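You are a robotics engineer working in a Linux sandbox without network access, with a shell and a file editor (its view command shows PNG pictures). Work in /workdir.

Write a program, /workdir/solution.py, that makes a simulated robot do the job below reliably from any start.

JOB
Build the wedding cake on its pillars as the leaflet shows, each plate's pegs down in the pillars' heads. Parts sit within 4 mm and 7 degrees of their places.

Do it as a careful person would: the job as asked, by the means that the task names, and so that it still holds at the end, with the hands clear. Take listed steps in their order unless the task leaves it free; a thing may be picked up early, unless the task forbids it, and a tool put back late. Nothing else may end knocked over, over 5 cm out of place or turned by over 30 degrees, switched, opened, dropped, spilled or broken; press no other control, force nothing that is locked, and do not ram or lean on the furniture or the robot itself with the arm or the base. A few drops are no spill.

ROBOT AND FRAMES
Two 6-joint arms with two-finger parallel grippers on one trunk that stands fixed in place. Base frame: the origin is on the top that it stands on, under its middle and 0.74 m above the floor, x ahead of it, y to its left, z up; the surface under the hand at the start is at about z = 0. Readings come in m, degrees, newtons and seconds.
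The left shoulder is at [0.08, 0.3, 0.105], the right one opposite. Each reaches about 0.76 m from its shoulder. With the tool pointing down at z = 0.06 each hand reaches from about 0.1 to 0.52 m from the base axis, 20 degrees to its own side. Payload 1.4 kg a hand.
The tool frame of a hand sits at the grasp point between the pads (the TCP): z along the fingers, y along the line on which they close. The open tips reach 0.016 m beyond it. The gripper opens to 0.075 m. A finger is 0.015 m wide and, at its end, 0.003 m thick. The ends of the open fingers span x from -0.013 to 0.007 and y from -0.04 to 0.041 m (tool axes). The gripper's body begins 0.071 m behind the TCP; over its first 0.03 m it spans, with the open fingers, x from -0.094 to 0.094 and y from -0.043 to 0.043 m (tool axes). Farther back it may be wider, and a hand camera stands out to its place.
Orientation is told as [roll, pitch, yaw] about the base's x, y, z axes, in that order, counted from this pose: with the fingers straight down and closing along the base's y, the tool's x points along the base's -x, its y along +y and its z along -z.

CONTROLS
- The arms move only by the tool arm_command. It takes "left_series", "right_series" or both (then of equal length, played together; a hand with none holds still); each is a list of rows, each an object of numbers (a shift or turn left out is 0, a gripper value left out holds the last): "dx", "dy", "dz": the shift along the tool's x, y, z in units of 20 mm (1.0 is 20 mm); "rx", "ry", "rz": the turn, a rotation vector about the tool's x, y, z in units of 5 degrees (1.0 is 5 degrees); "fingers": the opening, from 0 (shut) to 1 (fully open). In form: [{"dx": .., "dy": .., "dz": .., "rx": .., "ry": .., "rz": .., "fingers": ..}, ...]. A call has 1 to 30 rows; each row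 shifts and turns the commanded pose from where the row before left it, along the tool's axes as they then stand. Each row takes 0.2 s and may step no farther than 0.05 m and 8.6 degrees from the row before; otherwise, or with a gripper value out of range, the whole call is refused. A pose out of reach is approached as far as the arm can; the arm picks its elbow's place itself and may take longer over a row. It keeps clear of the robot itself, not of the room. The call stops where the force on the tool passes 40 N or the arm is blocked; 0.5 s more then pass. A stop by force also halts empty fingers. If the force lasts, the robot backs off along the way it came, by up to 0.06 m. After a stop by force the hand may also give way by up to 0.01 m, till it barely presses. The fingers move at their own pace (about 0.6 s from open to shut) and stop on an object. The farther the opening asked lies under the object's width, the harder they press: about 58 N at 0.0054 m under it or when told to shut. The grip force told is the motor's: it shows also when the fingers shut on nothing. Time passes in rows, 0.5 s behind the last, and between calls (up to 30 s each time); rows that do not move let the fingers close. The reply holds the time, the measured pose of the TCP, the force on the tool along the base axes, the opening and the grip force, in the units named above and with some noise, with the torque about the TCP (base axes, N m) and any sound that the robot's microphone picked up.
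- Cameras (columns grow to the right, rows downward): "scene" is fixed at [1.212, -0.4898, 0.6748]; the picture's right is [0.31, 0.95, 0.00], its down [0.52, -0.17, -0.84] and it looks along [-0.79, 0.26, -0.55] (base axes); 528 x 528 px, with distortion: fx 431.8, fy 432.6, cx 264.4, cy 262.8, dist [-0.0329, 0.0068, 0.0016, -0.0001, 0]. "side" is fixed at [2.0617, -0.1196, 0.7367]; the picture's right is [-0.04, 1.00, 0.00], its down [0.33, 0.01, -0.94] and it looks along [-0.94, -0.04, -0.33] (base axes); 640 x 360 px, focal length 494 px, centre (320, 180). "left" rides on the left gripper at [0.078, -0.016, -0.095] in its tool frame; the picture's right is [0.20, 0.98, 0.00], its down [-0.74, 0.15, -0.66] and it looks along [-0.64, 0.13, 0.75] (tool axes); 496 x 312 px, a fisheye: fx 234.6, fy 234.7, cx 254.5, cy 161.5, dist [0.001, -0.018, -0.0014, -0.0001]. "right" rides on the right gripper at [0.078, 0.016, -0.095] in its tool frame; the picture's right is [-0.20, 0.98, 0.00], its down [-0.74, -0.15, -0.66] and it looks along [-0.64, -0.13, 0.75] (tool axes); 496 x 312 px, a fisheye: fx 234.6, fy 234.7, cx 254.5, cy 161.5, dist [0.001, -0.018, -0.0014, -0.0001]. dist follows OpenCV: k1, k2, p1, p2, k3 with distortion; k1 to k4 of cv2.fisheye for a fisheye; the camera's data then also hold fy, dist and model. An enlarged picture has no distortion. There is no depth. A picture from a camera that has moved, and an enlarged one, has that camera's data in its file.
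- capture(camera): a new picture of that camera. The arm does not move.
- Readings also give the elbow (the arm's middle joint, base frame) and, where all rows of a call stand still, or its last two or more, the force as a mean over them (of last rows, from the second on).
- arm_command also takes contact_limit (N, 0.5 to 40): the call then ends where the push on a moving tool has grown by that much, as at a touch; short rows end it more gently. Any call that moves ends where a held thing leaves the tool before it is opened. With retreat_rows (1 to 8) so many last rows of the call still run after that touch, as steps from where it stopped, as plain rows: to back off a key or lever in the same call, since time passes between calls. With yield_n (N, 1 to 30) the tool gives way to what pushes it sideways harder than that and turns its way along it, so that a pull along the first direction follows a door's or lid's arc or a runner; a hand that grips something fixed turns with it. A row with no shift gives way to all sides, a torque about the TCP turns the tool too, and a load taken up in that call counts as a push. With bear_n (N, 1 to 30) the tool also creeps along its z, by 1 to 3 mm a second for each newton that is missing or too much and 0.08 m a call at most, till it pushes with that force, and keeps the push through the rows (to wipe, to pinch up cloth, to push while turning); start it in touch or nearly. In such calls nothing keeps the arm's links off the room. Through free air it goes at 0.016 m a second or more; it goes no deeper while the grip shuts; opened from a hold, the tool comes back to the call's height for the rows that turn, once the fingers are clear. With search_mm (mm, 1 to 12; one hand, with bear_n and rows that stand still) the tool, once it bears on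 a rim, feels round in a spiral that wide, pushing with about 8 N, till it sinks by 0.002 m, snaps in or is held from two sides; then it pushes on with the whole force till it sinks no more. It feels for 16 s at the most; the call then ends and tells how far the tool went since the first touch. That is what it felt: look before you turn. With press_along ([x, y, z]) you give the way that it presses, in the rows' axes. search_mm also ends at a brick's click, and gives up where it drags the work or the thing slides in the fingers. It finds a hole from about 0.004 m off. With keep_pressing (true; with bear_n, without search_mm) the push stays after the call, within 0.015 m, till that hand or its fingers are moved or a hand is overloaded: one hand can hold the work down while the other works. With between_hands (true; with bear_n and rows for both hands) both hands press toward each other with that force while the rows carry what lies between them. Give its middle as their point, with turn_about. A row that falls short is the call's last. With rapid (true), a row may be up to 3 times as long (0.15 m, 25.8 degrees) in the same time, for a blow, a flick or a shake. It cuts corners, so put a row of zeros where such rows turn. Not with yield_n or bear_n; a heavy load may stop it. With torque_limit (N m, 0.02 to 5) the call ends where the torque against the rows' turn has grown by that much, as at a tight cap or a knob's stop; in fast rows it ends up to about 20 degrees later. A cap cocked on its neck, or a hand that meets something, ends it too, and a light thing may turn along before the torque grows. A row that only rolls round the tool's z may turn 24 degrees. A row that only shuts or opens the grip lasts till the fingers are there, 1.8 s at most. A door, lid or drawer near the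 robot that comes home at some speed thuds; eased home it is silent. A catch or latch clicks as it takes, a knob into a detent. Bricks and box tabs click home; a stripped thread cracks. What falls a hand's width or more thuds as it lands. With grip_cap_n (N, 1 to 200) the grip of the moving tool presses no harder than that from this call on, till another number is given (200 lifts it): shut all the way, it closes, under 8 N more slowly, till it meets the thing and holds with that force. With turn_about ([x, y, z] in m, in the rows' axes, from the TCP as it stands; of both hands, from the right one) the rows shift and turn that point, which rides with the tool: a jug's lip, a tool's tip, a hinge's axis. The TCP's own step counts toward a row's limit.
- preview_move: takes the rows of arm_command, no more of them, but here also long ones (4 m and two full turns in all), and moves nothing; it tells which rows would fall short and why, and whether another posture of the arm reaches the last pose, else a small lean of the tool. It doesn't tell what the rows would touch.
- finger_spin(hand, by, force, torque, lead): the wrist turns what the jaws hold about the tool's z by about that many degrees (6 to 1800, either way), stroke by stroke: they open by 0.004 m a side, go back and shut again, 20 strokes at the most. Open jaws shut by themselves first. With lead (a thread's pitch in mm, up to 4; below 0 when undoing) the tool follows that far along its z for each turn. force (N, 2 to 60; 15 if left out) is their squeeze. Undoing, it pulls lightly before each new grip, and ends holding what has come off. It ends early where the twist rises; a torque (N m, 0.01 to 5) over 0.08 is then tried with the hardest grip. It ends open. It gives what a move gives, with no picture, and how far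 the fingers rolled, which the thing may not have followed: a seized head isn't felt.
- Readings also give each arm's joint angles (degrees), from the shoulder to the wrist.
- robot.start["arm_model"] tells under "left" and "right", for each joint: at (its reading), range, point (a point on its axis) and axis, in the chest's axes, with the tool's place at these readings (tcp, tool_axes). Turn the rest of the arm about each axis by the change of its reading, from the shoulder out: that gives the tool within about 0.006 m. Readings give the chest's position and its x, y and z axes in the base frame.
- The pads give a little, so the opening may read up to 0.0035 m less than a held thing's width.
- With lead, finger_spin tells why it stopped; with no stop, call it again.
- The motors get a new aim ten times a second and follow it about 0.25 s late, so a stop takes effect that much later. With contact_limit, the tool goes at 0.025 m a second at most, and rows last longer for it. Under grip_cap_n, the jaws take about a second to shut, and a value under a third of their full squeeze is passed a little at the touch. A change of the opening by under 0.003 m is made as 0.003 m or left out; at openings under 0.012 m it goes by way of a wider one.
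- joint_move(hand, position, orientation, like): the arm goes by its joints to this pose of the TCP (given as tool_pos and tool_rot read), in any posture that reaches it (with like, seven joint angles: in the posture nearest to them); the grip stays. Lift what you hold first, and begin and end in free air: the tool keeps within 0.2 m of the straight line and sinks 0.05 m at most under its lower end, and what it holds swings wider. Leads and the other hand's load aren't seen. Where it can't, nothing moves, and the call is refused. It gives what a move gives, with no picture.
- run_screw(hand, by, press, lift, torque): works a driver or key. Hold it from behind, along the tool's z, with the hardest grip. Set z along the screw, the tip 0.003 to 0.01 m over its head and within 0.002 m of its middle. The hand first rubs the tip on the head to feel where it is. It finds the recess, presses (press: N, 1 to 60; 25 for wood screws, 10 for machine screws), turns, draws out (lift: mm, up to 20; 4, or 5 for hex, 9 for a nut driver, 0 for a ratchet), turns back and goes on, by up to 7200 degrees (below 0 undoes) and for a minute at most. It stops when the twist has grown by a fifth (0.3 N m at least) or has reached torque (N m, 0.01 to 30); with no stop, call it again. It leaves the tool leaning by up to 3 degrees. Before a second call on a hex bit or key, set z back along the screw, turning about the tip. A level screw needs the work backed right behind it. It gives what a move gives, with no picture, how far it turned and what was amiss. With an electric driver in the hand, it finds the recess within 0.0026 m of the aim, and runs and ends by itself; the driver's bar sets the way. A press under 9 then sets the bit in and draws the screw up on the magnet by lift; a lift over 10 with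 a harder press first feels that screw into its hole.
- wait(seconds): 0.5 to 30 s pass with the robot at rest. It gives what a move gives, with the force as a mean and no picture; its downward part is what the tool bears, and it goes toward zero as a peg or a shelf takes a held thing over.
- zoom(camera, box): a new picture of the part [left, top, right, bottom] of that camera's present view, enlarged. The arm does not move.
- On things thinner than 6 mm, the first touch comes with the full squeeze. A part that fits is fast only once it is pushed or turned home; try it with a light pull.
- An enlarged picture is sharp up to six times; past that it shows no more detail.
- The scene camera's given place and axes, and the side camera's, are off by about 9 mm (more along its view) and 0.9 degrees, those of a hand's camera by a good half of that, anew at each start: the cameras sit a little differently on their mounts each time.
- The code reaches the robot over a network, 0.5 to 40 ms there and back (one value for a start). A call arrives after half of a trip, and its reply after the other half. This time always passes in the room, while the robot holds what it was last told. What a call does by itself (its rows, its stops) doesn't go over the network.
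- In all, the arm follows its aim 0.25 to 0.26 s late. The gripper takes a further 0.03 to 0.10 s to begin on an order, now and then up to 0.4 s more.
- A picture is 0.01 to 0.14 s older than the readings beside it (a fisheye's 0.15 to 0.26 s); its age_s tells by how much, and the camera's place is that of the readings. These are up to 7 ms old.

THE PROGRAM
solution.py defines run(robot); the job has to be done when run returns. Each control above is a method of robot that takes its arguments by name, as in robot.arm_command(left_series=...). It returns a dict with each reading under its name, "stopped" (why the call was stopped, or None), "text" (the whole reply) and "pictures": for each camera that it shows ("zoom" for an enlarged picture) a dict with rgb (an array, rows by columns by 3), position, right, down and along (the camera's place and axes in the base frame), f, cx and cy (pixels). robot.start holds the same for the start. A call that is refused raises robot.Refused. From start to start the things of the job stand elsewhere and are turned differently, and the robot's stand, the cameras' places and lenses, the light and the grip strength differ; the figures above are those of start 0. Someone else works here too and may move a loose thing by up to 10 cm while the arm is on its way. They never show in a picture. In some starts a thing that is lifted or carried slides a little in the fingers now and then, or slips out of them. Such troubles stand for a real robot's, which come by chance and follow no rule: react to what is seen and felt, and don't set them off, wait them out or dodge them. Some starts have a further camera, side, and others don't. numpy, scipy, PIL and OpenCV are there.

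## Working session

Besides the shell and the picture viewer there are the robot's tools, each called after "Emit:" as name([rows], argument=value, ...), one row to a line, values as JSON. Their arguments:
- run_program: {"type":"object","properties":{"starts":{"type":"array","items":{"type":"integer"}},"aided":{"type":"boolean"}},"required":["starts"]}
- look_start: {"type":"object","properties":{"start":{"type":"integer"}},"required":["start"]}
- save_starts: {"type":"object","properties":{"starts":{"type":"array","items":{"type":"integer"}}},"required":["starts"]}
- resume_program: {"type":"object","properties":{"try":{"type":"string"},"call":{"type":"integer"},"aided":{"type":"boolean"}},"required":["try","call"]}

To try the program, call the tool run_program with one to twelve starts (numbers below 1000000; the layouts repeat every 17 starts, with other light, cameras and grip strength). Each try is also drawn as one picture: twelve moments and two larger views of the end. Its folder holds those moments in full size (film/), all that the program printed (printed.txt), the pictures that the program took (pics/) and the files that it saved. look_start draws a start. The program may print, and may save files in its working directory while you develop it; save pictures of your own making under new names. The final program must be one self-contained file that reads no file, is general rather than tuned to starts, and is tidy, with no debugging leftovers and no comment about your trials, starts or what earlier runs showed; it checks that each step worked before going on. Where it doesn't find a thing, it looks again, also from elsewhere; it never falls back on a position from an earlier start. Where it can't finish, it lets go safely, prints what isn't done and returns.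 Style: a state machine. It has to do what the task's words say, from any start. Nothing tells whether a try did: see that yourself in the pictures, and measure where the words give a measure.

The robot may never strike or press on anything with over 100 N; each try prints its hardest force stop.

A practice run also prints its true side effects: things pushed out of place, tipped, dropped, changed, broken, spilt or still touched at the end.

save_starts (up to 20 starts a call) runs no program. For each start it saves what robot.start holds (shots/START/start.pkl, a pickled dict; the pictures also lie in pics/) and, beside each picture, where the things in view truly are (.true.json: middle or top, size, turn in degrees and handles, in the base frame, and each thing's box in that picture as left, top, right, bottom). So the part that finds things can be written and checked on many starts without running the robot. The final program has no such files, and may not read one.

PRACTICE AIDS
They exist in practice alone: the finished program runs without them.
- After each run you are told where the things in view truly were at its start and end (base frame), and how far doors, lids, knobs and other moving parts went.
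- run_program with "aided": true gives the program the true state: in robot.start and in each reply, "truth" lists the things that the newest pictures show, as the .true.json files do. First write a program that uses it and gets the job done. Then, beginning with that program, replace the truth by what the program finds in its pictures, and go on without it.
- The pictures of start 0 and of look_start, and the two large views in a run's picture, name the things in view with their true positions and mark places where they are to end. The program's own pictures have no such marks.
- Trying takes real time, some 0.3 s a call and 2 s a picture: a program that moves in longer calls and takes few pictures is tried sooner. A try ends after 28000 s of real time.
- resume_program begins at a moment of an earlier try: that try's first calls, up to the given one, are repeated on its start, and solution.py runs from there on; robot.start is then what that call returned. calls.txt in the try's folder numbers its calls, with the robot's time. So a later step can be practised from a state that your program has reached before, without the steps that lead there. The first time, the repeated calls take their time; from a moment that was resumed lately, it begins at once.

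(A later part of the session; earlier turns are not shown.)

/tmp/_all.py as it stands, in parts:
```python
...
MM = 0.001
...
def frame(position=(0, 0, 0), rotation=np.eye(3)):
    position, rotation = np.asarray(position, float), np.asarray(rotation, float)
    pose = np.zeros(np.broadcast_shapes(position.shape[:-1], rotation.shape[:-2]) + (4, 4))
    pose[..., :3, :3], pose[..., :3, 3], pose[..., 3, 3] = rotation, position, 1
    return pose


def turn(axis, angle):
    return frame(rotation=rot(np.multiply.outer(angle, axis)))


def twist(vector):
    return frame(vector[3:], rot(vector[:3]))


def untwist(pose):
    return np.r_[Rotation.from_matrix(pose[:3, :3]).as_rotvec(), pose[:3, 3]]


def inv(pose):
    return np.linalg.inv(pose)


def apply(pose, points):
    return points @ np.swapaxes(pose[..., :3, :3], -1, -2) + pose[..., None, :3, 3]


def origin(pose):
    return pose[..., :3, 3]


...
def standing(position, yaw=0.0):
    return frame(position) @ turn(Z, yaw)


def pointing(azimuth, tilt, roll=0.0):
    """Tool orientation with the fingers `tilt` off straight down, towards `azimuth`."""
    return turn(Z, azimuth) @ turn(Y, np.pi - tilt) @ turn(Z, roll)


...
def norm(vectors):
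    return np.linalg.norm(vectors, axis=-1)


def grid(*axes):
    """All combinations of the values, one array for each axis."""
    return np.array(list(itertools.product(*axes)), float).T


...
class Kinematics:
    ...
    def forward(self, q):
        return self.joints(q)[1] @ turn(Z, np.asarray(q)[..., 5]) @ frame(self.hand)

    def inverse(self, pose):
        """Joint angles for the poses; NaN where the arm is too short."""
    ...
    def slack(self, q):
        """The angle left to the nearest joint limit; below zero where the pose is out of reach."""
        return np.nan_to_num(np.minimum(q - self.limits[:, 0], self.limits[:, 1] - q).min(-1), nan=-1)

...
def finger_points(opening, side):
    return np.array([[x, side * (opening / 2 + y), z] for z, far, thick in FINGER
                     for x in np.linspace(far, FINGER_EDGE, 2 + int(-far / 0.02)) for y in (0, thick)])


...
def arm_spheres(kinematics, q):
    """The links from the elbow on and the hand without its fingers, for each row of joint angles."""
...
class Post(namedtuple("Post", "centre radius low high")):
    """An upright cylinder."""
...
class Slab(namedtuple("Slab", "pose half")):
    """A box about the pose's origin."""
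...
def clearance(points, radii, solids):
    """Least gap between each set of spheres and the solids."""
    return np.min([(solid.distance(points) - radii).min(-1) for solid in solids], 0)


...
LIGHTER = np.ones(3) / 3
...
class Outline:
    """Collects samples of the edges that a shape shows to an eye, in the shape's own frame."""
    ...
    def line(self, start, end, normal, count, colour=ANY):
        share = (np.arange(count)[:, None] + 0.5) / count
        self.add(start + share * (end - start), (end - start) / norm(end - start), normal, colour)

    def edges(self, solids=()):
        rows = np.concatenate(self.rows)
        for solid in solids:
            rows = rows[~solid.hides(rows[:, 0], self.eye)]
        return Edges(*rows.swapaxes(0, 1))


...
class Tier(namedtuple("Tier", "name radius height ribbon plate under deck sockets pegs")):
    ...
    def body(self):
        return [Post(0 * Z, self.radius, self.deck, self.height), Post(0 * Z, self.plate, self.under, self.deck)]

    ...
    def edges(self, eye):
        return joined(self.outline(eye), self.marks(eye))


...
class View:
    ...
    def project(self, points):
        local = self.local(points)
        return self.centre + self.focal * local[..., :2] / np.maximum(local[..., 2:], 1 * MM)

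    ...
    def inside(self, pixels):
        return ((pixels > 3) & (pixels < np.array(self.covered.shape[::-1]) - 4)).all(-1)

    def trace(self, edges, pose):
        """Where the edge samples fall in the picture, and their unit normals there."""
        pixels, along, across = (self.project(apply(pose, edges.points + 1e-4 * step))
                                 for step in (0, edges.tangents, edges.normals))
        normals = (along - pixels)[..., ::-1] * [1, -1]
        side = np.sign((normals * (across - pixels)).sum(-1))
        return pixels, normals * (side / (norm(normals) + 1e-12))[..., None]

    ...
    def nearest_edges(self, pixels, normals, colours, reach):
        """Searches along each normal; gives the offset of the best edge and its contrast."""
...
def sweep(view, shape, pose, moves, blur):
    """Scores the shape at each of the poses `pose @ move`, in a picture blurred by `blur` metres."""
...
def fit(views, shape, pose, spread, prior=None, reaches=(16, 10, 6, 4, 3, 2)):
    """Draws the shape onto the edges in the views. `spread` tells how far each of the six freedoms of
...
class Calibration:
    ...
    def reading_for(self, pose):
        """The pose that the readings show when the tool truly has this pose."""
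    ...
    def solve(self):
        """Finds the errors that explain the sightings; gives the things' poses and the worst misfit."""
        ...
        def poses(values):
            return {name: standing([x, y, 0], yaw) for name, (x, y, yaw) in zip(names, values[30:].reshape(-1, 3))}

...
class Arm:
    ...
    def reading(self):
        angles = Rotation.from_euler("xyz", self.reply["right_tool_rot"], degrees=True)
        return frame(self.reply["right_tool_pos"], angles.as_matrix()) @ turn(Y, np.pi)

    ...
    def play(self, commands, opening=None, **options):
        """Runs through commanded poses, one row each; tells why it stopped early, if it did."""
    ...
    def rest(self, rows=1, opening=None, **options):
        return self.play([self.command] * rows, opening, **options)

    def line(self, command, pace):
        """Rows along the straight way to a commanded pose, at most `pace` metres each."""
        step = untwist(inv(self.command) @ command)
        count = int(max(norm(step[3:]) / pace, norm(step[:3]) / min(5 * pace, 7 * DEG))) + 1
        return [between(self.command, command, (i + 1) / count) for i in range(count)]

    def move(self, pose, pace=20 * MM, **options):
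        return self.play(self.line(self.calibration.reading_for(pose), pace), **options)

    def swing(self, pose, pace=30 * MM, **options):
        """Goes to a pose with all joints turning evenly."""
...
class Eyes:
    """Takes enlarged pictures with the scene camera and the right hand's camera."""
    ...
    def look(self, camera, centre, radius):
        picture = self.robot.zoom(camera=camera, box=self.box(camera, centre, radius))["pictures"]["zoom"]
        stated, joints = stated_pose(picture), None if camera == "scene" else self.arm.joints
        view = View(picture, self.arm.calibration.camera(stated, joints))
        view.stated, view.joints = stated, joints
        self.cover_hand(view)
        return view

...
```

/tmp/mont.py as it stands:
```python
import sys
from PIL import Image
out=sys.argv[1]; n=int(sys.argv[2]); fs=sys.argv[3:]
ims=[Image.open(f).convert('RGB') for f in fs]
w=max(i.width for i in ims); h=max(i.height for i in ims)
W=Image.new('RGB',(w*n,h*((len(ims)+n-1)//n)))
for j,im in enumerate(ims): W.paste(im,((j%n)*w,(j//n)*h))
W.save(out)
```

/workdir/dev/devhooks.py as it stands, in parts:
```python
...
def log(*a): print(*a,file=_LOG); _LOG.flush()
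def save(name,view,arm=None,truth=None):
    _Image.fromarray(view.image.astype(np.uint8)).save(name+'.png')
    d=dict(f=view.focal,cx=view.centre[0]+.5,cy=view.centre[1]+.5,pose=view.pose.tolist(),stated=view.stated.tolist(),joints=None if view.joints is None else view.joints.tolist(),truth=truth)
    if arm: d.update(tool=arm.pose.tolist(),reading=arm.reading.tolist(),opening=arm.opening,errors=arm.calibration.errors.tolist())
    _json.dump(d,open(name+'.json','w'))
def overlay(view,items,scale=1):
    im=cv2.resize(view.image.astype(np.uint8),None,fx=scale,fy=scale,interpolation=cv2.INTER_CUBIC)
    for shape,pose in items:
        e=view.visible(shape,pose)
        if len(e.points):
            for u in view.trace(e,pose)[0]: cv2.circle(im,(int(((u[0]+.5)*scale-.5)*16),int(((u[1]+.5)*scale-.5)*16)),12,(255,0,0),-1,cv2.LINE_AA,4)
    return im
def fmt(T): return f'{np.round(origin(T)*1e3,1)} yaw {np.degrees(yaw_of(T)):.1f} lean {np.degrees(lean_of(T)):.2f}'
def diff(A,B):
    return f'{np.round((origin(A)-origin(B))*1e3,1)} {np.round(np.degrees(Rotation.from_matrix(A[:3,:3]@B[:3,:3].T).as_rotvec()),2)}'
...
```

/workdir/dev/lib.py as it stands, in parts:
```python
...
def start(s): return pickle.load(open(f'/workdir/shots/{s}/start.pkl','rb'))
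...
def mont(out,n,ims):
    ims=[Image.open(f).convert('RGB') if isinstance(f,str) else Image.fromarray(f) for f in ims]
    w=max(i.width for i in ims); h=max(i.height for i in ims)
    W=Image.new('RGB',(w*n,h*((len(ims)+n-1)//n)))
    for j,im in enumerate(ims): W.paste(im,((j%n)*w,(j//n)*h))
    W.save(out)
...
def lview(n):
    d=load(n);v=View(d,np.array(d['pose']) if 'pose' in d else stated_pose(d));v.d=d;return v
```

View /tmp/m1.png

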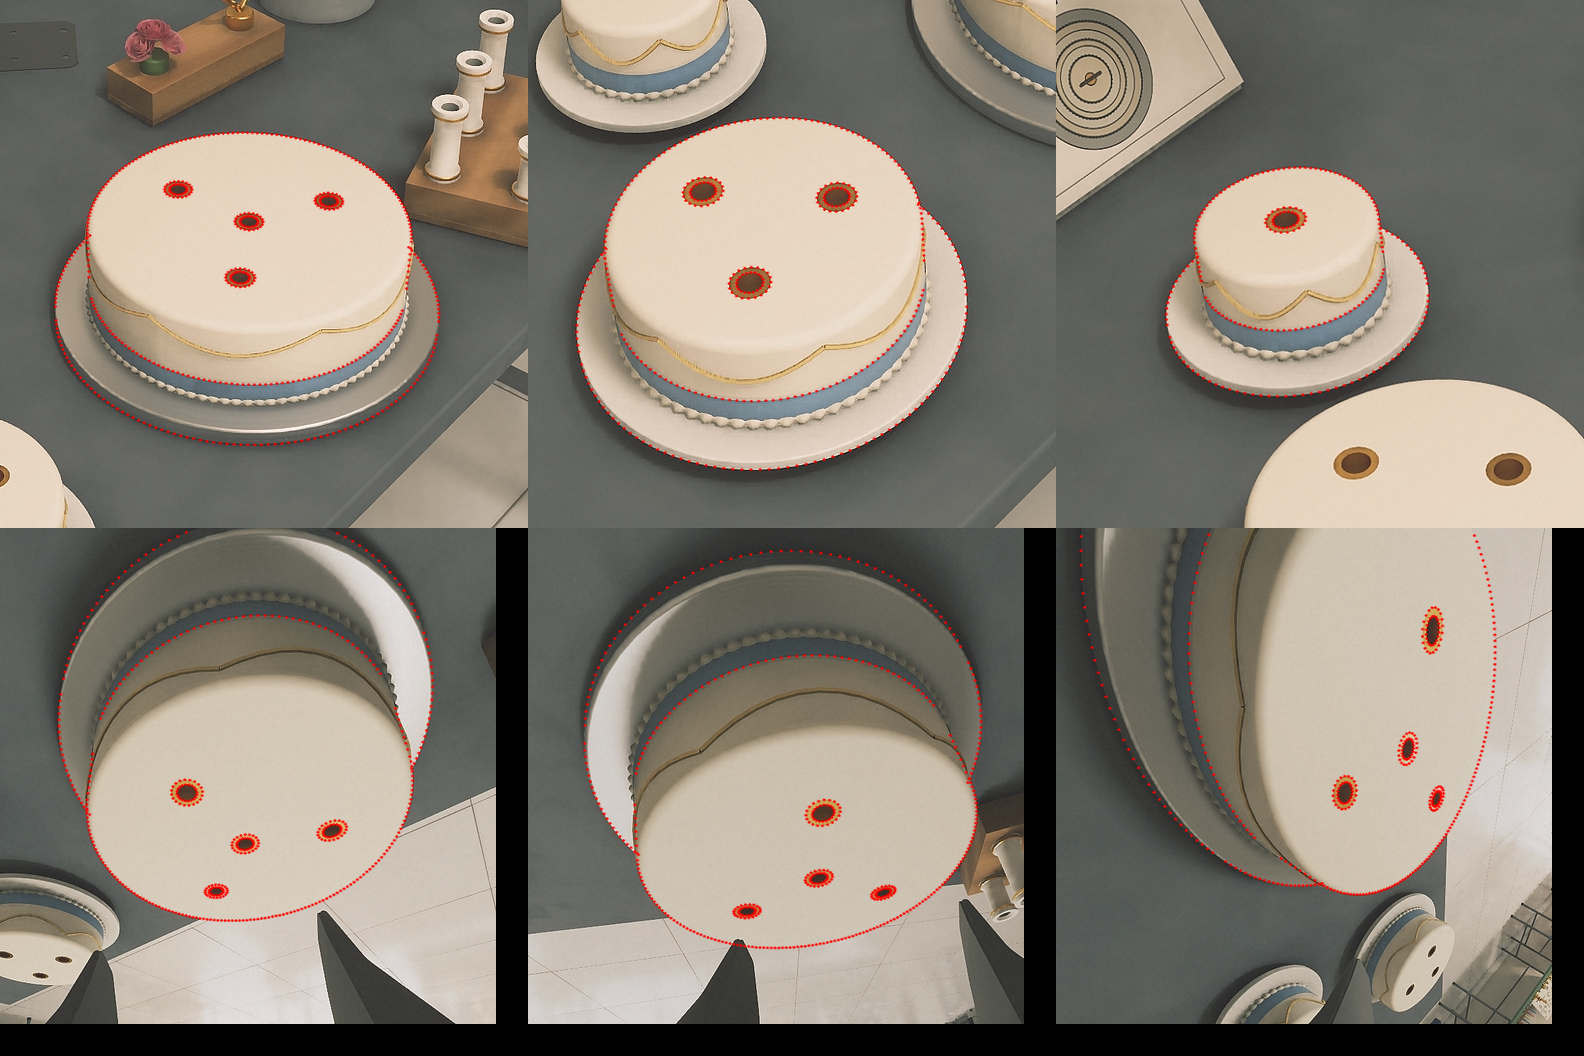

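```bash
cd /workdir/dev; cat > x0.py <<'EOF'

class Rig:
    def __init__(s,robot):
        s.robot=robot;s.arm=Arm(robot);s.eyes=Eyes(robot,s.arm);s.kin=s.arm.kinematics;s.cal=s.arm.calibration;s.poses={}
        s.tr={}
        for t in robot.start['truth']: s.tr.setdefault(t['name'],[]).append(t)
    def truth(s,name,cam='scene'):
        return [t for t in s.robot.capture(camera=cam)['truth'] if t['name']==name]
    def true(s,name,i=0):
        t=s.tr[name][i];return standing(np.array(t['centre'])*[1,1,0],np.radians(t['yaw']))
    def solids(s):
        o=[Post(0*Z,9,-1,0),Post(0*Z,.045,0,1)]
        for t in (BOTTOM,MIDDLE,TOP): o+=[b._replace(centre=origin(s.poses[t.name])) for b in t.body()]
        o+=[Slab(s.true('leaflet')@frame(.133*Z)@turn(X,np.arctan2(.265,.193)),np.array([.21,.164,.003]))]
        o+=[Slab(s.true(n),np.array(s.tr[n][0]['size'])/2+[0,0,.072]) for n in('pillar block','trimmings block')]
        return o
    def gap(s,q,w=.075):
        P,r=arm_spheres(s.kin,q);F=apply(s.kin.forward(q),np.r_[finger_points(w,1),finger_points(w,-1)])
        return np.minimum(clearance(P,r,s.solids()),clearance(F,0,s.solids()))
    def park(s): s.arm.swing(frame([.40,-.33,.32])@pointing(0,55*DEG))
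    def locate(s,view,tier,pose,span,spread=(.1,.1,.1,.02,.02,.02)):
        x,y=grid(*[np.linspace(-span,span,31)]*2);moves=frame(np.c_[x,y,0*x])
        pose=pose@moves[sweep(view,tier.outline,pose,moves,span/20).argmax()]
        return fit([view],tier.edges,pose,spread)
    def calibrate(s,n=8):
        arm,cal=s.arm,s.cal
        arm.move(frame(.06*Z)@arm.pose@turn(Y,-10*DEG));s.park();arm.rest()
        for t in (BOTTOM,MIDDLE,TOP):
            T=s.true(t.name.replace(' ',' cake '));v=s.eyes.look('scene',origin(T)+.03*Z,t.plate+.04)
            F=s.locate(v,t,T,.04);cal.add(t.name,v,F);log(t.name,diff(F.pose,T),F.support)
        s.poses,bad=cal.solve();log('scene',bad,cal.errors[:6])
        c=origin(s.poses[BOTTOM.name])+.06*Z
        az,tilt,roll,side,dist=grid(np.arange(-20,81,20),(15,35,55,75),(-80,-40,0,40,80),(-30,0,30),(.21,.27))
        R=pointing(az*DEG,tilt*DEG,roll*DEG);ray=np.c_[np.tan(side*DEG),0*side-.3,0*side+1];ray*=(dist/norm(ray))[:,None]
        T=frame(c-origin(R@s.eyes.mount@frame(ray)))@R;q=s.kin.inverse(T);ok=s.kin.slack(q)>8*DEG
        ok&=(origin(T@s.eyes.mount)[:,2]-c[2]>.5*dist)
        T,q=T[ok],q[ok];ok=s.gap(q)>.06;T,q=T[ok],q[ok];log('views',len(q))
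        chosen=[np.argmin(norm(q-np.radians([30,0,85,70,90,0])))]
        while len(chosen)<n: chosen.append(np.argmax(np.min([norm((q-q[i])*[2,2,2,1,1,.7]) for i in chosen],0)))
        first=True
        while chosen:
            i=chosen[0] if first else min(chosen,key=lambda i:norm(q[i]-arm.joints));chosen.remove(i)
            g=s.gap(np.linspace(arm.joints,q[i],15)).min()
            if g<.04: s.park()
            arm.swing(T[i]);arm.rest()
            v=s.eyes.look('right',c-.02*Z,.14);F=s.locate(v,BOTTOM,s.poses[BOTTOM.name],.04 if first else .025)
            log(np.degrees(q[i]).round(),round(g,3),diff(F.pose,s.poses[BOTTOM.name]),round(F.support,2),F.count)
            if F.support>.5: cal.add(BOTTOM.name,v,F)
            _Image.fromarray(overlay(v,[(BOTTOM.edges,F.pose)])).save(f'c{len(chosen)}.png')
            s.poses,bad=cal.solve();first=False
        log('bad',bad);log(cal.errors.reshape(5,6)*1e3)
        for t in (BOTTOM,MIDDLE,TOP): log(t.name,diff(s.poses[t.name],s.true(t.name.replace(' ',' cake '))))
    def settle(s,goal,tol=.0008,n=6,gain=1.,rows=1):
        arm=s.arm;want=s.cal.reading_for(goal);hist=[]
        for i in range(n+1):
            e=origin(want)-origin(arm.reading);w=Rotation.from_matrix(want[:3,:3]@arm.reading[:3,:3].T).as_rotvec();hist.append(round(norm(e)*1e3,1))
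            if norm(e)<tol or i==n: break
            arm.play([frame(origin(arm.command)+gain*e,arm.command[:3,:3])]*rows)
        return hist
EOF
cat > e5.py <<'EOF'

def run(robot):
    s=Rig(robot);arm=s.arm;s.calibrate()
    c=origin(s.poses[BOTTOM.name])+.072*Z
    R=pointing(30*DEG,10*DEG);T=frame(c-origin(R@s.eyes.mount@frame([0,.01,.2])))@R
    log('finger pose',fmt(T),s.kin.slack(s.kin.inverse(T)),s.gap(s.kin.inverse(T)[None]))
    s.park();arm.swing(T);arm.rest()
    for w in (.075,.04,.02):
        arm.rest(4,opening=w);save(f'f{int(w*1e3)}',s.eyes.look('right',origin(arm.pose),.055),arm)
    rng=np.random.default_rng(0)
    for gain,rows in ((1,1),(.6,1),(.8,3)):
        for k in range(8):
            G=frame(c+[rng.uniform(-.05,.05),rng.uniform(-.05,.05),rng.uniform(.09,.15)])@pointing(rng.uniform(0,.7),35*DEG)
            arm.swing(frame(.03*Z)@G);arm.move(G,.01);log(gain,rows,s.settle(G,0,6,gain,rows))
    s.park()
EOF
cat > mk.sh <<'EOF'
#!/bin/bash
cd /workdir; cat src/[a-z]_*.py dev/devhooks.py $(for f in "$@"; do echo dev/$f.py; done) > solution.py; python3 -m py_compile solution.py
EOF
chmod +x mk.sh; ./mk.sh x0 e5
```

```text
(no output)
```

Emit:
run_program(starts=[12,0,13], aided=true)

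```text
start 12: the program ran to its end; ended at 249 s after 232 calls; force stops 0; side effects: none; picture: runs/008_start12/film.png
truly, at the start (base frame, m): bottom cake tier middle [0.343, -0.127, 0.036], turned 140.0 degrees; middle cake tier middle [0.583, -0.271, 0.034], turned 132.0 degrees; top cake tier middle [0.378, -0.421, 0.031], turned 131.0 degrees; tall cake pillar middle [0.266, 0.052, 0.048], turned -36.0 degrees; tall cake pillar middle [0.218, 0.088, 0.048], turned -36.0 degrees; tall cake pillar middle [0.169, 0.123, 0.048], turned -36.0 degrees; short cake pillar middle [0.301, 0.101, 0.04], turned -36.0 degrees; short cake pillar middle [0.253, 0.136, 0.04], turned -36.0 degrees; short cake pillar middle [0.205, 0.172, 0.04], turned -36.0 degrees; rose posy middle [0.158, -0.026, 0.04], turned -59.0 degrees; heart topper middle [0.112, 0.052, 0.048], turned 121.0 degrees; pillar block middle [0.235, 0.112, 0.016], turned 144.0 degrees; leaflet middle [0.286, -0.641, 0.133], turned 136.0 degrees; trimmings block middle [0.135, 0.013, 0.016], turned 121.0 degrees
truly, at the end (base frame, m): bottom cake tier middle [0.343, -0.127, 0.036], turned 140.0 degrees; middle cake tier middle [0.583, -0.271, 0.034], turned 132.0 degrees; top cake tier middle [0.378, -0.421, 0.031], turned 131.0 degrees; tall cake pillar middle [0.266, 0.052, 0.048], turned -36.0 degrees; tall cake pillar middle [0.218, 0.088, 0.048], turned -36.0 degrees; tall cake pillar middle [0.169, 0.123, 0.048], turned -36.0 degrees; short cake pillar middle [0.301, 0.101, 0.04], turned -36.0 degrees; short cake pillar middle [0.253, 0.136, 0.04], turned -36.0 degrees; short cake pillar middle [0.205, 0.172, 0.04], turned -36.0 degrees; rose posy middle [0.158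, -0.026, 0.04], turned -59.0 degrees; heart topper middle [0.112, 0.052, 0.048], turned 121.0 degrees; pillar block middle [0.235, 0.112, 0.016], turned 144.0 degrees; trimmings block middle [0.135, 0.013, 0.016], turned 121.0 degrees; leaflet middle [0.286, -0.641, 0.133], turned 136.0 degrees

start 0: the program ran to its end; ended at 255 s after 234 calls; force stops 0; side effects: none; picture: runs/008_start0/film.png
truly, at the start (base frame, m): bottom cake tier middle [0.376, -0.157, 0.036], turned 133.0 degrees; middle cake tier middle [0.599, -0.284, 0.034], turned 138.0 degrees; top cake tier middle [0.46, -0.392, 0.031], turned 131.0 degrees; tall cake pillar middle [0.278, -0.017, 0.048], turned -48.0 degrees; tall cake pillar middle [0.238, 0.028, 0.048], turned -48.0 degrees; tall cake pillar middle [0.198, 0.073, 0.048], turned -48.0 degrees; short cake pillar middle [0.323, 0.023, 0.04], turned -48.0 degrees; short cake pillar middle [0.283, 0.068, 0.04], turned -48.0 degrees; short cake pillar middle [0.243, 0.113, 0.04], turned -48.0 degrees; rose posy middle [0.198, -0.094, 0.04], turned -41.0 degrees; heart topper middle [0.13, -0.035, 0.048], turned 139.0 degrees; pillar block middle [0.261, 0.048, 0.016], turned 132.0 degrees; leaflet middle [0.388, -0.636, 0.133], turned 147.0 degrees; trimmings block middle [0.164, -0.065, 0.016], turned 139.0 degrees
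truly, at the end (base frame, m): bottom cake tier middle [0.376, -0.157, 0.036], turned 133.0 degrees; middle cake tier middle [0.599, -0.284, 0.034], turned 138.0 degrees; top cake tier middle [0.46, -0.392, 0.031], turned 131.0 degrees; tall cake pillar middle [0.278, -0.017, 0.048], turned -48.0 degrees; tall cake pillar middle [0.238, 0.028, 0.048], turned -48.0 degrees; tall cake pillar middle [0.198, 0.073, 0.048], turned -48.0 degrees; short cake pillar middle [0.323, 0.023, 0.04], turned -48.0 degrees; short cake pillar middle [0.283, 0.068, 0.04], turned -48.0 degrees; short cake pillar middle [0.243, 0.113, 0.04], turned -48.0 degrees; rose posy middle [0.198, -0.094, 0.04], turned -41.0 degrees; heart topper middle [0.13, -0.035, 0.048], turned 139.0 degrees; pillar block middle [0.261, 0.048, 0.016], turned 132.0 degrees; leaflet middle [0.388, -0.636, 0.133], turned 147.0 degrees; trimmings block middle [0.164, -0.065, 0.016], turned 139.0 degrees

start 13: the program ran to its end; ended at 246 s after 233 calls; force stops 0; side effects: none; picture: runs/008_start13/film.png
truly, at the start (base frame, m): bottom cake tier middle [0.382, -0.122, 0.036], turned 134.0 degrees; middle cake tier middle [0.58, -0.257, 0.034], turned 139.0 degrees; top cake tier middle [0.426, -0.36, 0.031], turned 136.0 degrees; tall cake pillar middle [0.29, 0.031, 0.048], turned -40.0 degrees; tall cake pillar middle [0.244, 0.069, 0.048], turned -40.0 degrees; tall cake pillar middle [0.198, 0.108, 0.048], turned -40.0 degrees; short cake pillar middle [0.328, 0.077, 0.04], turned -40.0 degrees; short cake pillar middle [0.282, 0.115, 0.04], turned -40.0 degrees; short cake pillar middle [0.236, 0.154, 0.04], turned -40.0 degrees; rose posy middle [0.178, -0.05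, 0.04], turned -78.0 degrees; heart topper middle [0.159, 0.038, 0.048], turned 102.0 degrees; pillar block middle [0.263, 0.092, 0.016], turned 140.0 degrees; leaflet middle [0.386, -0.644, 0.133], turned 151.0 degrees; trimmings block middle [0.169, -0.006, 0.016], turned 102.0 degrees
truly, at the end (base frame, m): bottom cake tier middle [0.382, -0.122, 0.036], turned 134.0 degrees; middle cake tier middle [0.58, -0.257, 0.034], turned 139.0 degrees; top cake tier middle [0.426, -0.36, 0.031], turned 136.0 degrees; tall cake pillar middle [0.29, 0.031, 0.048], turned -40.0 degrees; tall cake pillar middle [0.244, 0.069, 0.048], turned -40.0 degrees; tall cake pillar middle [0.198, 0.108, 0.048], turned -40.0 degrees; short cake pillar middle [0.328, 0.077, 0.04], turned -40.0 degrees; short cake pillar middle [0.282, 0.115, 0.04], turned -40.0 degrees; short cake pillar middle [0.236, 0.154, 0.04], turned -40.0 degrees; rose posy middle [0.178, -0.05, 0.04], turned -78.0 degrees; heart topper middle [0.159, 0.038, 0.048], turned 102.0 degrees; pillar block middle [0.263, 0.092, 0.016], turned 140.0 degrees; leaflet middle [0.386, -0.644, 0.133], turned 151.0 degrees; trimmings block middle [0.169, -0.006, 0.016], turned 102.0 degrees
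```

```bash
cd /workdir; cat runs/008_start12/log.txt; head -22 runs/008_start0/log.txt;  head -22 runs/008_start13/log.txt; python3 /tmp/mont.py /tmp/m1.png 3 runs/008_start{12,0,13}/f{75,40,20}.png
```

```text
bottom tier [10.4 12.2  9.3] [ 0.72  0.22 -0.5 ] 0.9047619047619048
middle tier [12.  10.6  8.3] [0.67 0.09 0.35] 0.9622641509433962
top tier [11.9 11.3  7. ] [ 0.68  0.09 -0.  ] 0.9513274336283186
scene 1.2224997429015991 [-0.0052 -0.0077  0.0069  0.      0.0036  0.004 ]
views 141
[ 30.   5.  93.  68.  87. -10.] 0.063 [-0.5  1.3  0.6] [ 0.75 -2.96 -0.07] 0.82 369
[ 40. -27. 134.  20. 106. -68.] 0.051 [-3.8  7.  10.6] [ 0.17  0.39 -0.93] 0.79 331
[  0. -57. 154.  12.  52. -92.] 0.071 [ 0.8 -0.3 -1.2] [-0.49 -0.07  0.23] 0.77 464
[   9.   21.   69.   77.   57. -107.] 0.088 [-1.9  1.  -0.1] [0.31 0.02 0.44] 0.69 457
[-14. -27. 135.  26.  22.  38.] 0.093 [ 1.7 -0.7  1.5] [ 0.2  -0.55  0.16] 0.7 438
[ 39. -63. 152.  16. 108.  85.] 0.081 [-0.1  1.4  1.7] [-0.15 -0.16  0.15] 0.73 436
[ 48. -21. 116.  80. 104. 108.] 0.053 [ 1.  -0.4  0.5] [-0.23 -0.08  0.5 ] 0.68 404
[ 45.  20.  65.  79. 121. 100.] 0.072 [ 1.2 -0.6  1.1] [ 0.12 -0.1  -0.13] 0.76 455
bad 1.9566944203000145
[[ -4.9685 -10.549    3.7605  -5.4231 -14.9706  20.8687]
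 [ -0.5575  -6.4357 -10.6516   5.8633   0.3636  -3.7058]
 [ -2.8325  -9.7993  -0.       0.      -0.      -1.0405]
 [-10.8342   2.2755   4.7393  47.5543 -36.974   -5.3582]
 [  0.       0.3907   0.2226   3.7655  11.1758   0.    ]]
bottom tier [-14.6   1.1   0. ] [ 0.    0.   -0.27]
middle tier [-12.8   0.6   0. ] [0.  0.  0.6]
top tier [-12.3   0.5   0. ] [0.   0.   0.71]
finger pose [ 265.6 -147.6  111.6] yaw -150.0 lean 170.00 0.4300874229467033 [0.0226]
1 1 [np.float64(0.8), np.float64(0.4), np.float64(0.5), np.float64(1.3), np.float64(0.2), np.float64(0.3), np.float64(0.2)]
1 1 [np.float64(1.1), np.float64(0.3), np.float64(0.3), np.float64(0.3), np.float64(0.3), np.float64(0.2), np.float64(0.2)]
1 1 [np.float64(0.7), np.float64(0.8), np.float64(0.3), np.float64(0.4), np.float64(0.4), np.float64(0.9), np.float64(0.2)]
1 1 [np.float64(0.5), np.float64(0.2), np.float64(0.1), np.float64(0.1), np.float64(0.4), np.float64(0.4), np.float64(0.3)]
1 1 [np.float64(0.9), np.float64(0.5), np.float64(1.0), np.float64(0.5), np.float64(0.5), np.float64(1.1), np.float64(1.1)]
1 1 [np.float64(0.7), np.float64(0.7), np.float64(0.6), np.float64(0.5), np.float64(0.6), np.float64(0.6), np.float64(0.7)]
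1 1 [np.float64(0.9), np.float64(0.5), np.float64(0.5), np.float64(0.6), np.float64(0.6), np.float64(0.3), np.float64(0.4)]
1 1 [np.float64(1.4), np.float64(0.3), np.float64(0.3), np.float64(0.3), np.float64(0.6), np.float64(0.4), np.float64(0.5)]
0.6 1 [np.float64(1.8), np.float64(1.7), np.float64(0.5), np.float64(0.6), np.float64(0.6), np.float64(0.6), np.float64(1.0)]
0.6 1 [np.float64(1.5), np.float64(0.7), np.float64(0.6), np.float64(0.6), np.float64(0.4), np.float64(0.5), np.float64(0.5)]
0.6 1 [np.float64(2.1), np.float64(0.5), np.float64(0.4), np.float64(0.4), np.float64(1.1), np.float64(0.5), np.float64(0.6)]
0.6 1 [np.float64(1.4), np.float64(0.5), np.float64(0.5), np.float64(0.5), np.float64(0.3), np.float64(0.3), np.float64(0.5)]
0.6 1 [np.float64(1.3), np.float64(1.2), np.float64(0.3), np.float64(0.3), np.float64(0.3), np.float64(0.3), np.float64(0.3)]
0.6 1 [np.float64(2.1), np.float64(0.8), np.float64(0.4), np.float64(0.4), np.float64(0.5), np.float64(0.5), np.float64(0.4)]
0.6 1 [np.float64(2.1), np.float64(1.3), np.float64(0.6), np.float64(0.1), np.float64(0.1), np.float64(0.1), np.float64(0.5)]
0.6 1 [np.float64(1.7), np.float64(0.7), np.float64(0.7), np.float64(0.3), np.float64(0.7), np.float64(0.2), np.float64(0.3)]
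0.8 3 [np.float64(1.9), np.float64(0.6), np.float64(0.5), np.float64(0.2), np.float64(0.2), np.float64(0.5), np.float64(0.6)]
0.8 3 [np.float64(2.1), np.float64(0.4), np.float64(0.5), np.float64(0.5), np.float64(0.6), np.float64(0.7), np.float64(0.8)]
0.8 3 [np.float64(2.1), np.float64(0.7), np.float64(0.6), np.float64(0.8), np.float64(0.9), np.float64(0.8), np.float64(0.5)]
0.8 3 [np.float64(1.8), np.float64(0.8), np.float64(0.6), np.float64(0.7), np.float64(0.7), np.float64(0.7), np.float64(0.5)]
0.8 3 [np.float64(1.8), np.float64(0.4), np.float64(0.5), np.float64(0.3), np.float64(0.5), np.float64(0.4), np.float64(0.5)]
0.8 3 [np.float64(2.0), np.float64(0.5), np.float64(0.4), np.float64(0.4), np.float64(1.2), np.float64(0.4), np.float64(0.5)]
0.8 3 [np.float64(3.3), np.float64(0.7), np.float64(0.3), np.float64(0.3), np.float64(0.9), np.float64(0.5), np.float64(0.2)]
0.8 3 [np.float64(2.7), np.float64(0.3), np.float64(0.3), np.float64(0.3), np.float64(0.9), np.float64(0.7), np.float64(1.2)]
bottom tier [-4.9 11.6 17.5] [ 0.24  0.56 -0.39] 0.8057851239669421
middle tier [-4.2  7.8 16.2] [ 0.14  0.43 -0.27] 0.9701897018970189
top tier [-7.1  9.6 16.6] [ 0.15  0.42 -0.  ] 0.9605263157894737
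scene 0.839170395973702 [-0.0086 -0.0002  0.0003 -0.      0.0086  0.0054]
views 135
[27.  6. 91. 68. 92.  6.] 0.063 [-13.8 -14.5  -4.9] [-1.19  2.47  1.14] 0.88 362
[ 25. -29. 123.  71.  91.  85.] 0.062 [14.   3.6  2.7] [-0.3  -0.36 -0.19] 0.71 427
[ 56.   8.  89.  64. 143. 106.] 0.067 [ 0.5  5.1 -1.2] [ 0.84 -0.51  0.35] 0.82 462
[ 59. -47. 147.  18. 146. 103.] 0.089 [-1.4  1.3  0.9] [ 0.02  0.02 -0.09] 0.78 425
[ 62. -46. 150.  15. 148. -54.] 0.024 [-0.7  0.8 -1.3] [ 0.14  0.32 -0.06] 0.89 424
[ 35. -31. 124.  72.  89. -85.] 0.059 [ 0.7 -0.3  0.2] [ 0.13 -0.   -0.04] 0.83 445
[ -9. -48. 152.   8.  43. -97.] 0.036 [0.2 0.3 0.9] [-0.03 -0.15  0.01] 0.82 432
[-18. -19. 129.  32.  19.  30.] 0.063 [ 0.2 -0.1  0.4] [ 0.16 -0.11  0.06] 0.8 421
bad 1.6237025793651418
[[ -8.698   -6.2515  -3.7513  -1.286   16.724   -7.0669]
 [ -2.8469  -6.7025  -2.338   -4.6941   4.3124   7.7176]
 [  1.2273  -8.7391  -0.      -0.       0.      -0.5401]
 [ -8.1415   1.0955 -12.7218 -34.2122  -7.8112   1.1806]
 [ -0.       0.6419   0.2347   3.8273   6.3983  -0.    ]]
bottom tier [12.3 -2.5  0. ] [0.   0.   0.05]
middle tier [13.5 -4.6  0. ] [0.   0.   0.14]
top tier [11.4 -3.8  0. ] [0.   0.   0.01]
bottom tier [ 16.8 -10.9  -5.8] [-0.38 -1.06  0.45] 0.8783505154639175
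middle tier [19.8 -8.7 -0.1] [-0.27 -1.23  0.6 ] 0.970108695652174
top tier [20.8 -9.7 -2. ] [-0.27 -1.25  0.  ] 0.9647577092511013
scene 1.0833989815434732 [ 0.0179  0.0066 -0.0088 -0.      0.0078  0.0059]
views 160
[29.  9. 87. 69. 92.  9.] 0.066 [18.1 14.1 -5.5] [ 1.16 -2.25 -0.18] 0.85 423
[ 30. -26. 121.  70.  93.  90.] 0.067 [-10.3 -11.5  -6.9] [-0.4   0.21 -0.29] 0.73 393
[ 57.  12.  83.  67. 143. 108.] 0.064 [ 5.  -6.3  6.6] [ 0.    0.05 -0.4 ] 0.81 463
[ 62. -41. 145.  16. 148. 106.] 0.085 [-0.9  1.2  1.8] [ 0.14  0.04 -0.1 ] 0.79 457
[ 63. -40. 147.  13. 150. -53.] 0.029 [-0.3  0.9  0.6] [ 0.17  0.32 -0.16] 0.83 467
[ 39. -27. 121.  71.  90. -81.] 0.06 [0.5 0.3 0.3] [ 0.08  0.02 -0.1 ] 0.84 442
[ -3. -47. 152.   5.  49. -93.] 0.043 [-0.3  0.4  0.5] [-0.09 -0.04  0.  ] 0.83 465
[-14. -20. 132.  23.  22.  38.] 0.078 [-0.1  0.3  0.1] [ 0.13 -0.23  0.13] 0.8 458
bad 1.1382601168556978
[[ 17.9834  12.6855  -4.2365   3.4581   1.7819  13.7523]
 [  4.9829  -0.024   -1.9297   2.7386  -0.3093 -17.0864]
 [ -4.0614 -11.4039  -0.       0.      -0.      -0.127 ]
 [ -5.9061   4.57     3.2877  32.9015  -9.8235   0.5298]
 [  0.       0.3887   0.354    3.1281   8.5911  -0.    ]]
bottom tier [-10.2   0.7   0. ] [0.   0.   0.02]
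middle tier [-8.6  1.2  0. ] [0.   0.   0.17]
top tier [-8.8  1.2  0. ] [0.   0.   2.05]
```

View /tmp/m1.png

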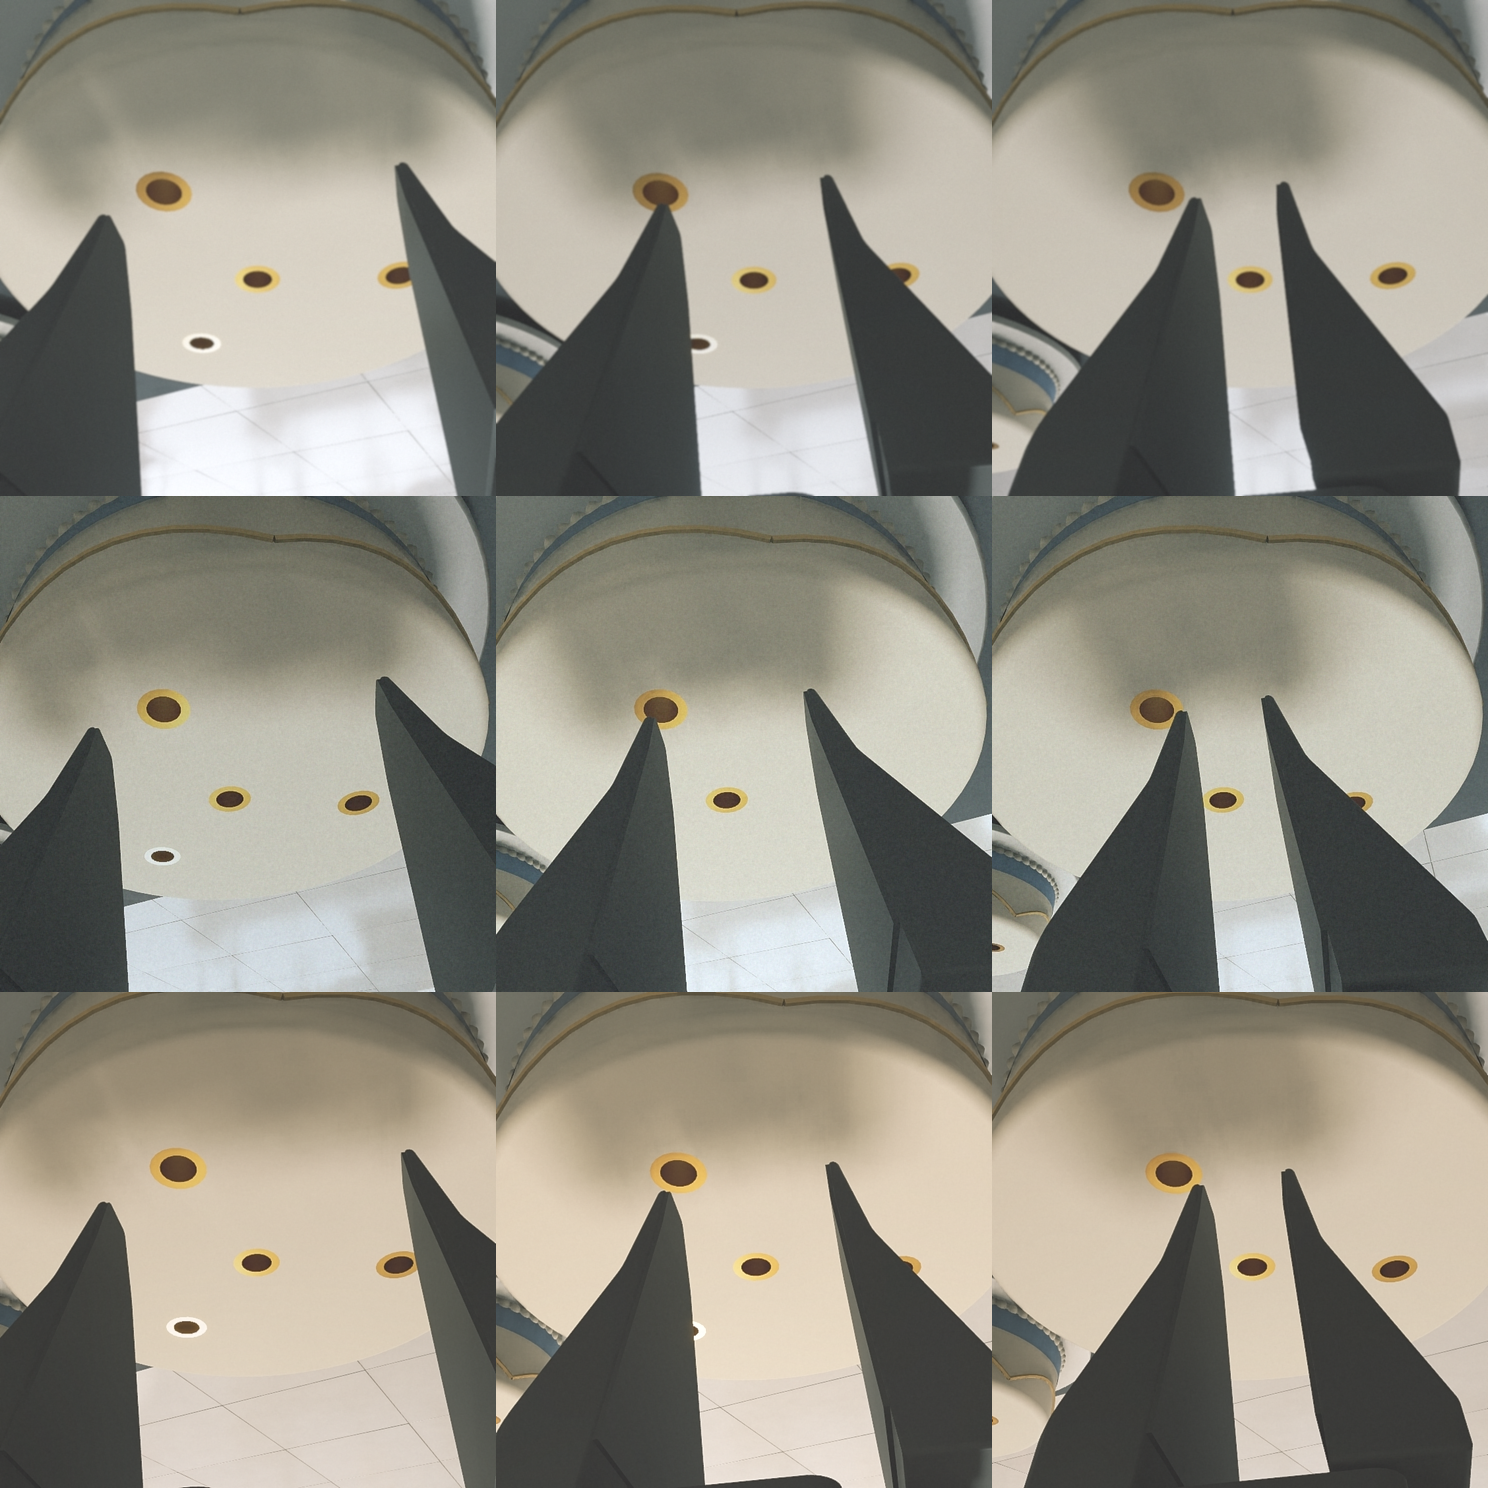

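```bash
cd /workdir/dev; cat > shapefit.py <<'EOF'
from lib import *
def shapefit(items,make,G,keys,spread,reaches=(10,6,4,3,2,2),verbose=True):
    """items: list of [views, pose, extra]; make(G,extra,view)->shape. Fits shape keys (mm) and poses."""
    for reach in reaches:
        H=np.eye(len(keys))*0.05;g=np.zeros(len(keys));st=[];allr=[]
        for it in items:
            A=[];B=[];r=[]
            for v in it[0]:
                pose=it[1];eye=origin(inv(pose)@v.pose);e=make(G,it[2],v)(eye);P=apply(pose,e.points);px,n=v.trace(e,pose)
                keep=v.inside(px);keep[keep]=v.covered[tuple(px[keep].astype(int).T[::-1])]==0
                off,s=v.nearest_edges(px,n,e.colours,reach);keep&=s>2
                f=lambda Q:((v.project(Q)-px)*n).sum(1)[keep]
                A.append(np.array([f(apply(pose@twist(d),e.points))/1e-5 for d in np.eye(6)*1e-5]).T)
                cols=[]
                for k in keys:
                    e2=make({**G,k:G[k]+1e-4},it[2],v)(eye)
                    cols.append(f(apply(pose,e2.points))/1e-4 if len(e2.points)==len(e.points) else np.zeros(keep.sum()))
                B.append(np.array(cols).T);r.append(off[keep])
            A,B,r=map(np.concatenate,(A,B,r));w=1/(1+(r/(reach/4))**2);allr.append(r)
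            Hi=np.linalg.inv(A.T@(A*w[:,None])+np.diag(np.array(spread)**-2.));AB=A.T@(B*w[:,None]);ga=A.T@(w*r)
            H+=B.T@(B*w[:,None])-AB.T@Hi@AB;g+=B.T@(w*r)-AB.T@Hi@ga;st.append((Hi,AB,ga))
        d=np.linalg.solve(H,g)
        for k,x in zip(keys,d):G[k]+=x
        for it,(Hi,AB,ga) in zip(items,st): it[1]=it[1]@twist(Hi@(ga-AB@d))
        if verbose: print(reach,np.median(abs(np.concatenate(allr))).round(2),{k:round(float(G[k]),2) for k in keys})
    print('sd',(np.sqrt(np.diag(np.linalg.inv(H)))*.3).round(2))
    return G
EOF
cat > t4.py <<'EOF'
from shapefit import *
def make(G,_,v):
    w=v.d['opening']*1e3
    def shape(eye):
        s=Outline(eye)
        for sd in (-1,1):
            P=lambda x,t,z:np.array([x,sd*(w/2+t),z])*MM
            s.line(P(7,G['t0'],14),P(7,G['t1'],-6),sd*Y,16,LIGHTER)
            s.line(P(G['xo'],G['t2'],-14),P(G['xo'],G['t3'],-35),sd*Y,16,LIGHTER)
            s.line(P(G['xc'],1,16),P(G['xc'],2,16),Z,3,LIGHTER)
            if sd*(eye[1]-sd*w/2*MM)<-0.008:
                s.line(P(4,G['i0'],G['zt']),P(-4,G['i0'],G['zt']),-sd*Y,6,LIGHTER)
                s.line(P(G['x0'],G['i0'],13),P(G['x1'],G['i0'],-10),-sd*Y,16,LIGHTER)
        return s.edges()
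    return shape
G=dict(t0=3.3,t1=7,t2=9,t3=18,xo=7,xc=7,i0=0,zt=16,x0=-8,x1=-26)
items=[]
for n in (12,0,13):
    vs=[lview(f'../runs/008_start{n}/f{w}') for w in (75,40,20)]
    T=np.array(vs[0].d['tool'])
    for v in vs: v.pose=inv(np.array(v.d['tool']))@v.pose
    items.append([vs,np.eye(4),None])
mont('/tmp/m2.png',3,[overlay(it[0][0],[(make(G,None,it[0][0]),it[1])]) for it in items])
for it in items: it[1]=fit([it[0][0]],make(G,None,it[0][0]),it[1],[.002]*3+[.005]*3,reaches=(30,20,10,6)).pose
shapefit(items,make,G,'t0 t1 t2 t3 xc i0 x0 x1'.split(),[.002]*3+[.005]*3)
for it in items: print(untwist(it[1])*1e3)
mont('/tmp/m1.png',3,[overlay(v,[(make(G,None,v),it[1])]) for it in items for v in it[0][:1]]+[overlay(v,[(make(G,None,v),it[1])]) for it in items for v in it[0][2:]])
EOF
python3 t4.py
```

```text
10 0.53 {'t0': 3.11, 't1': 6.64, 't2': 8.61, 't3': 17.42, 'xc': 6.7, 'i0': 0.19, 'x0': -7.87, 'x1': -25.56}
6 0.22 {'t0': 3.15, 't1': 6.67, 't2': 8.65, 't3': 17.43, 'xc': 6.74, 'i0': 0.17, 'x0': -7.66, 'x1': -25.44}
4 0.19 {'t0': 3.17, 't1': 6.69, 't2': 8.67, 't3': 17.45, 'xc': 6.8, 'i0': 0.16, 'x0': -7.57, 'x1': -25.43}
3 0.18 {'t0': 3.18, 't1': 6.7, 't2': 8.69, 't3': 17.46, 'xc': 6.84, 'i0': 0.15, 'x0': -7.51, 'x1': -25.47}
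2 0.17 {'t0': 3.19, 't1': 6.71, 't2': 8.7, 't3': 17.47, 'xc': 6.88, 'i0': 0.15, 'x0': -7.46, 'x1': -25.53}
2 0.16 {'t0': 3.2, 't1': 6.71, 't2': 8.7, 't3': 17.47, 'xc': 6.9, 'i0': 0.15, 'x0': -7.44, 'x1': -25.56}
sd [0.02 0.02 0.03 0.03 0.04 0.02 0.08 0.08]
[  0.8537  -3.2203 -10.9728   0.4318  -1.119    0.3821]
[-2.0254 -1.7047  2.6372 -1.0141 -0.9342  1.2932]
[-2.1384 -3.1132 -2.813  -0.3653  0.7193  0.5086]
```

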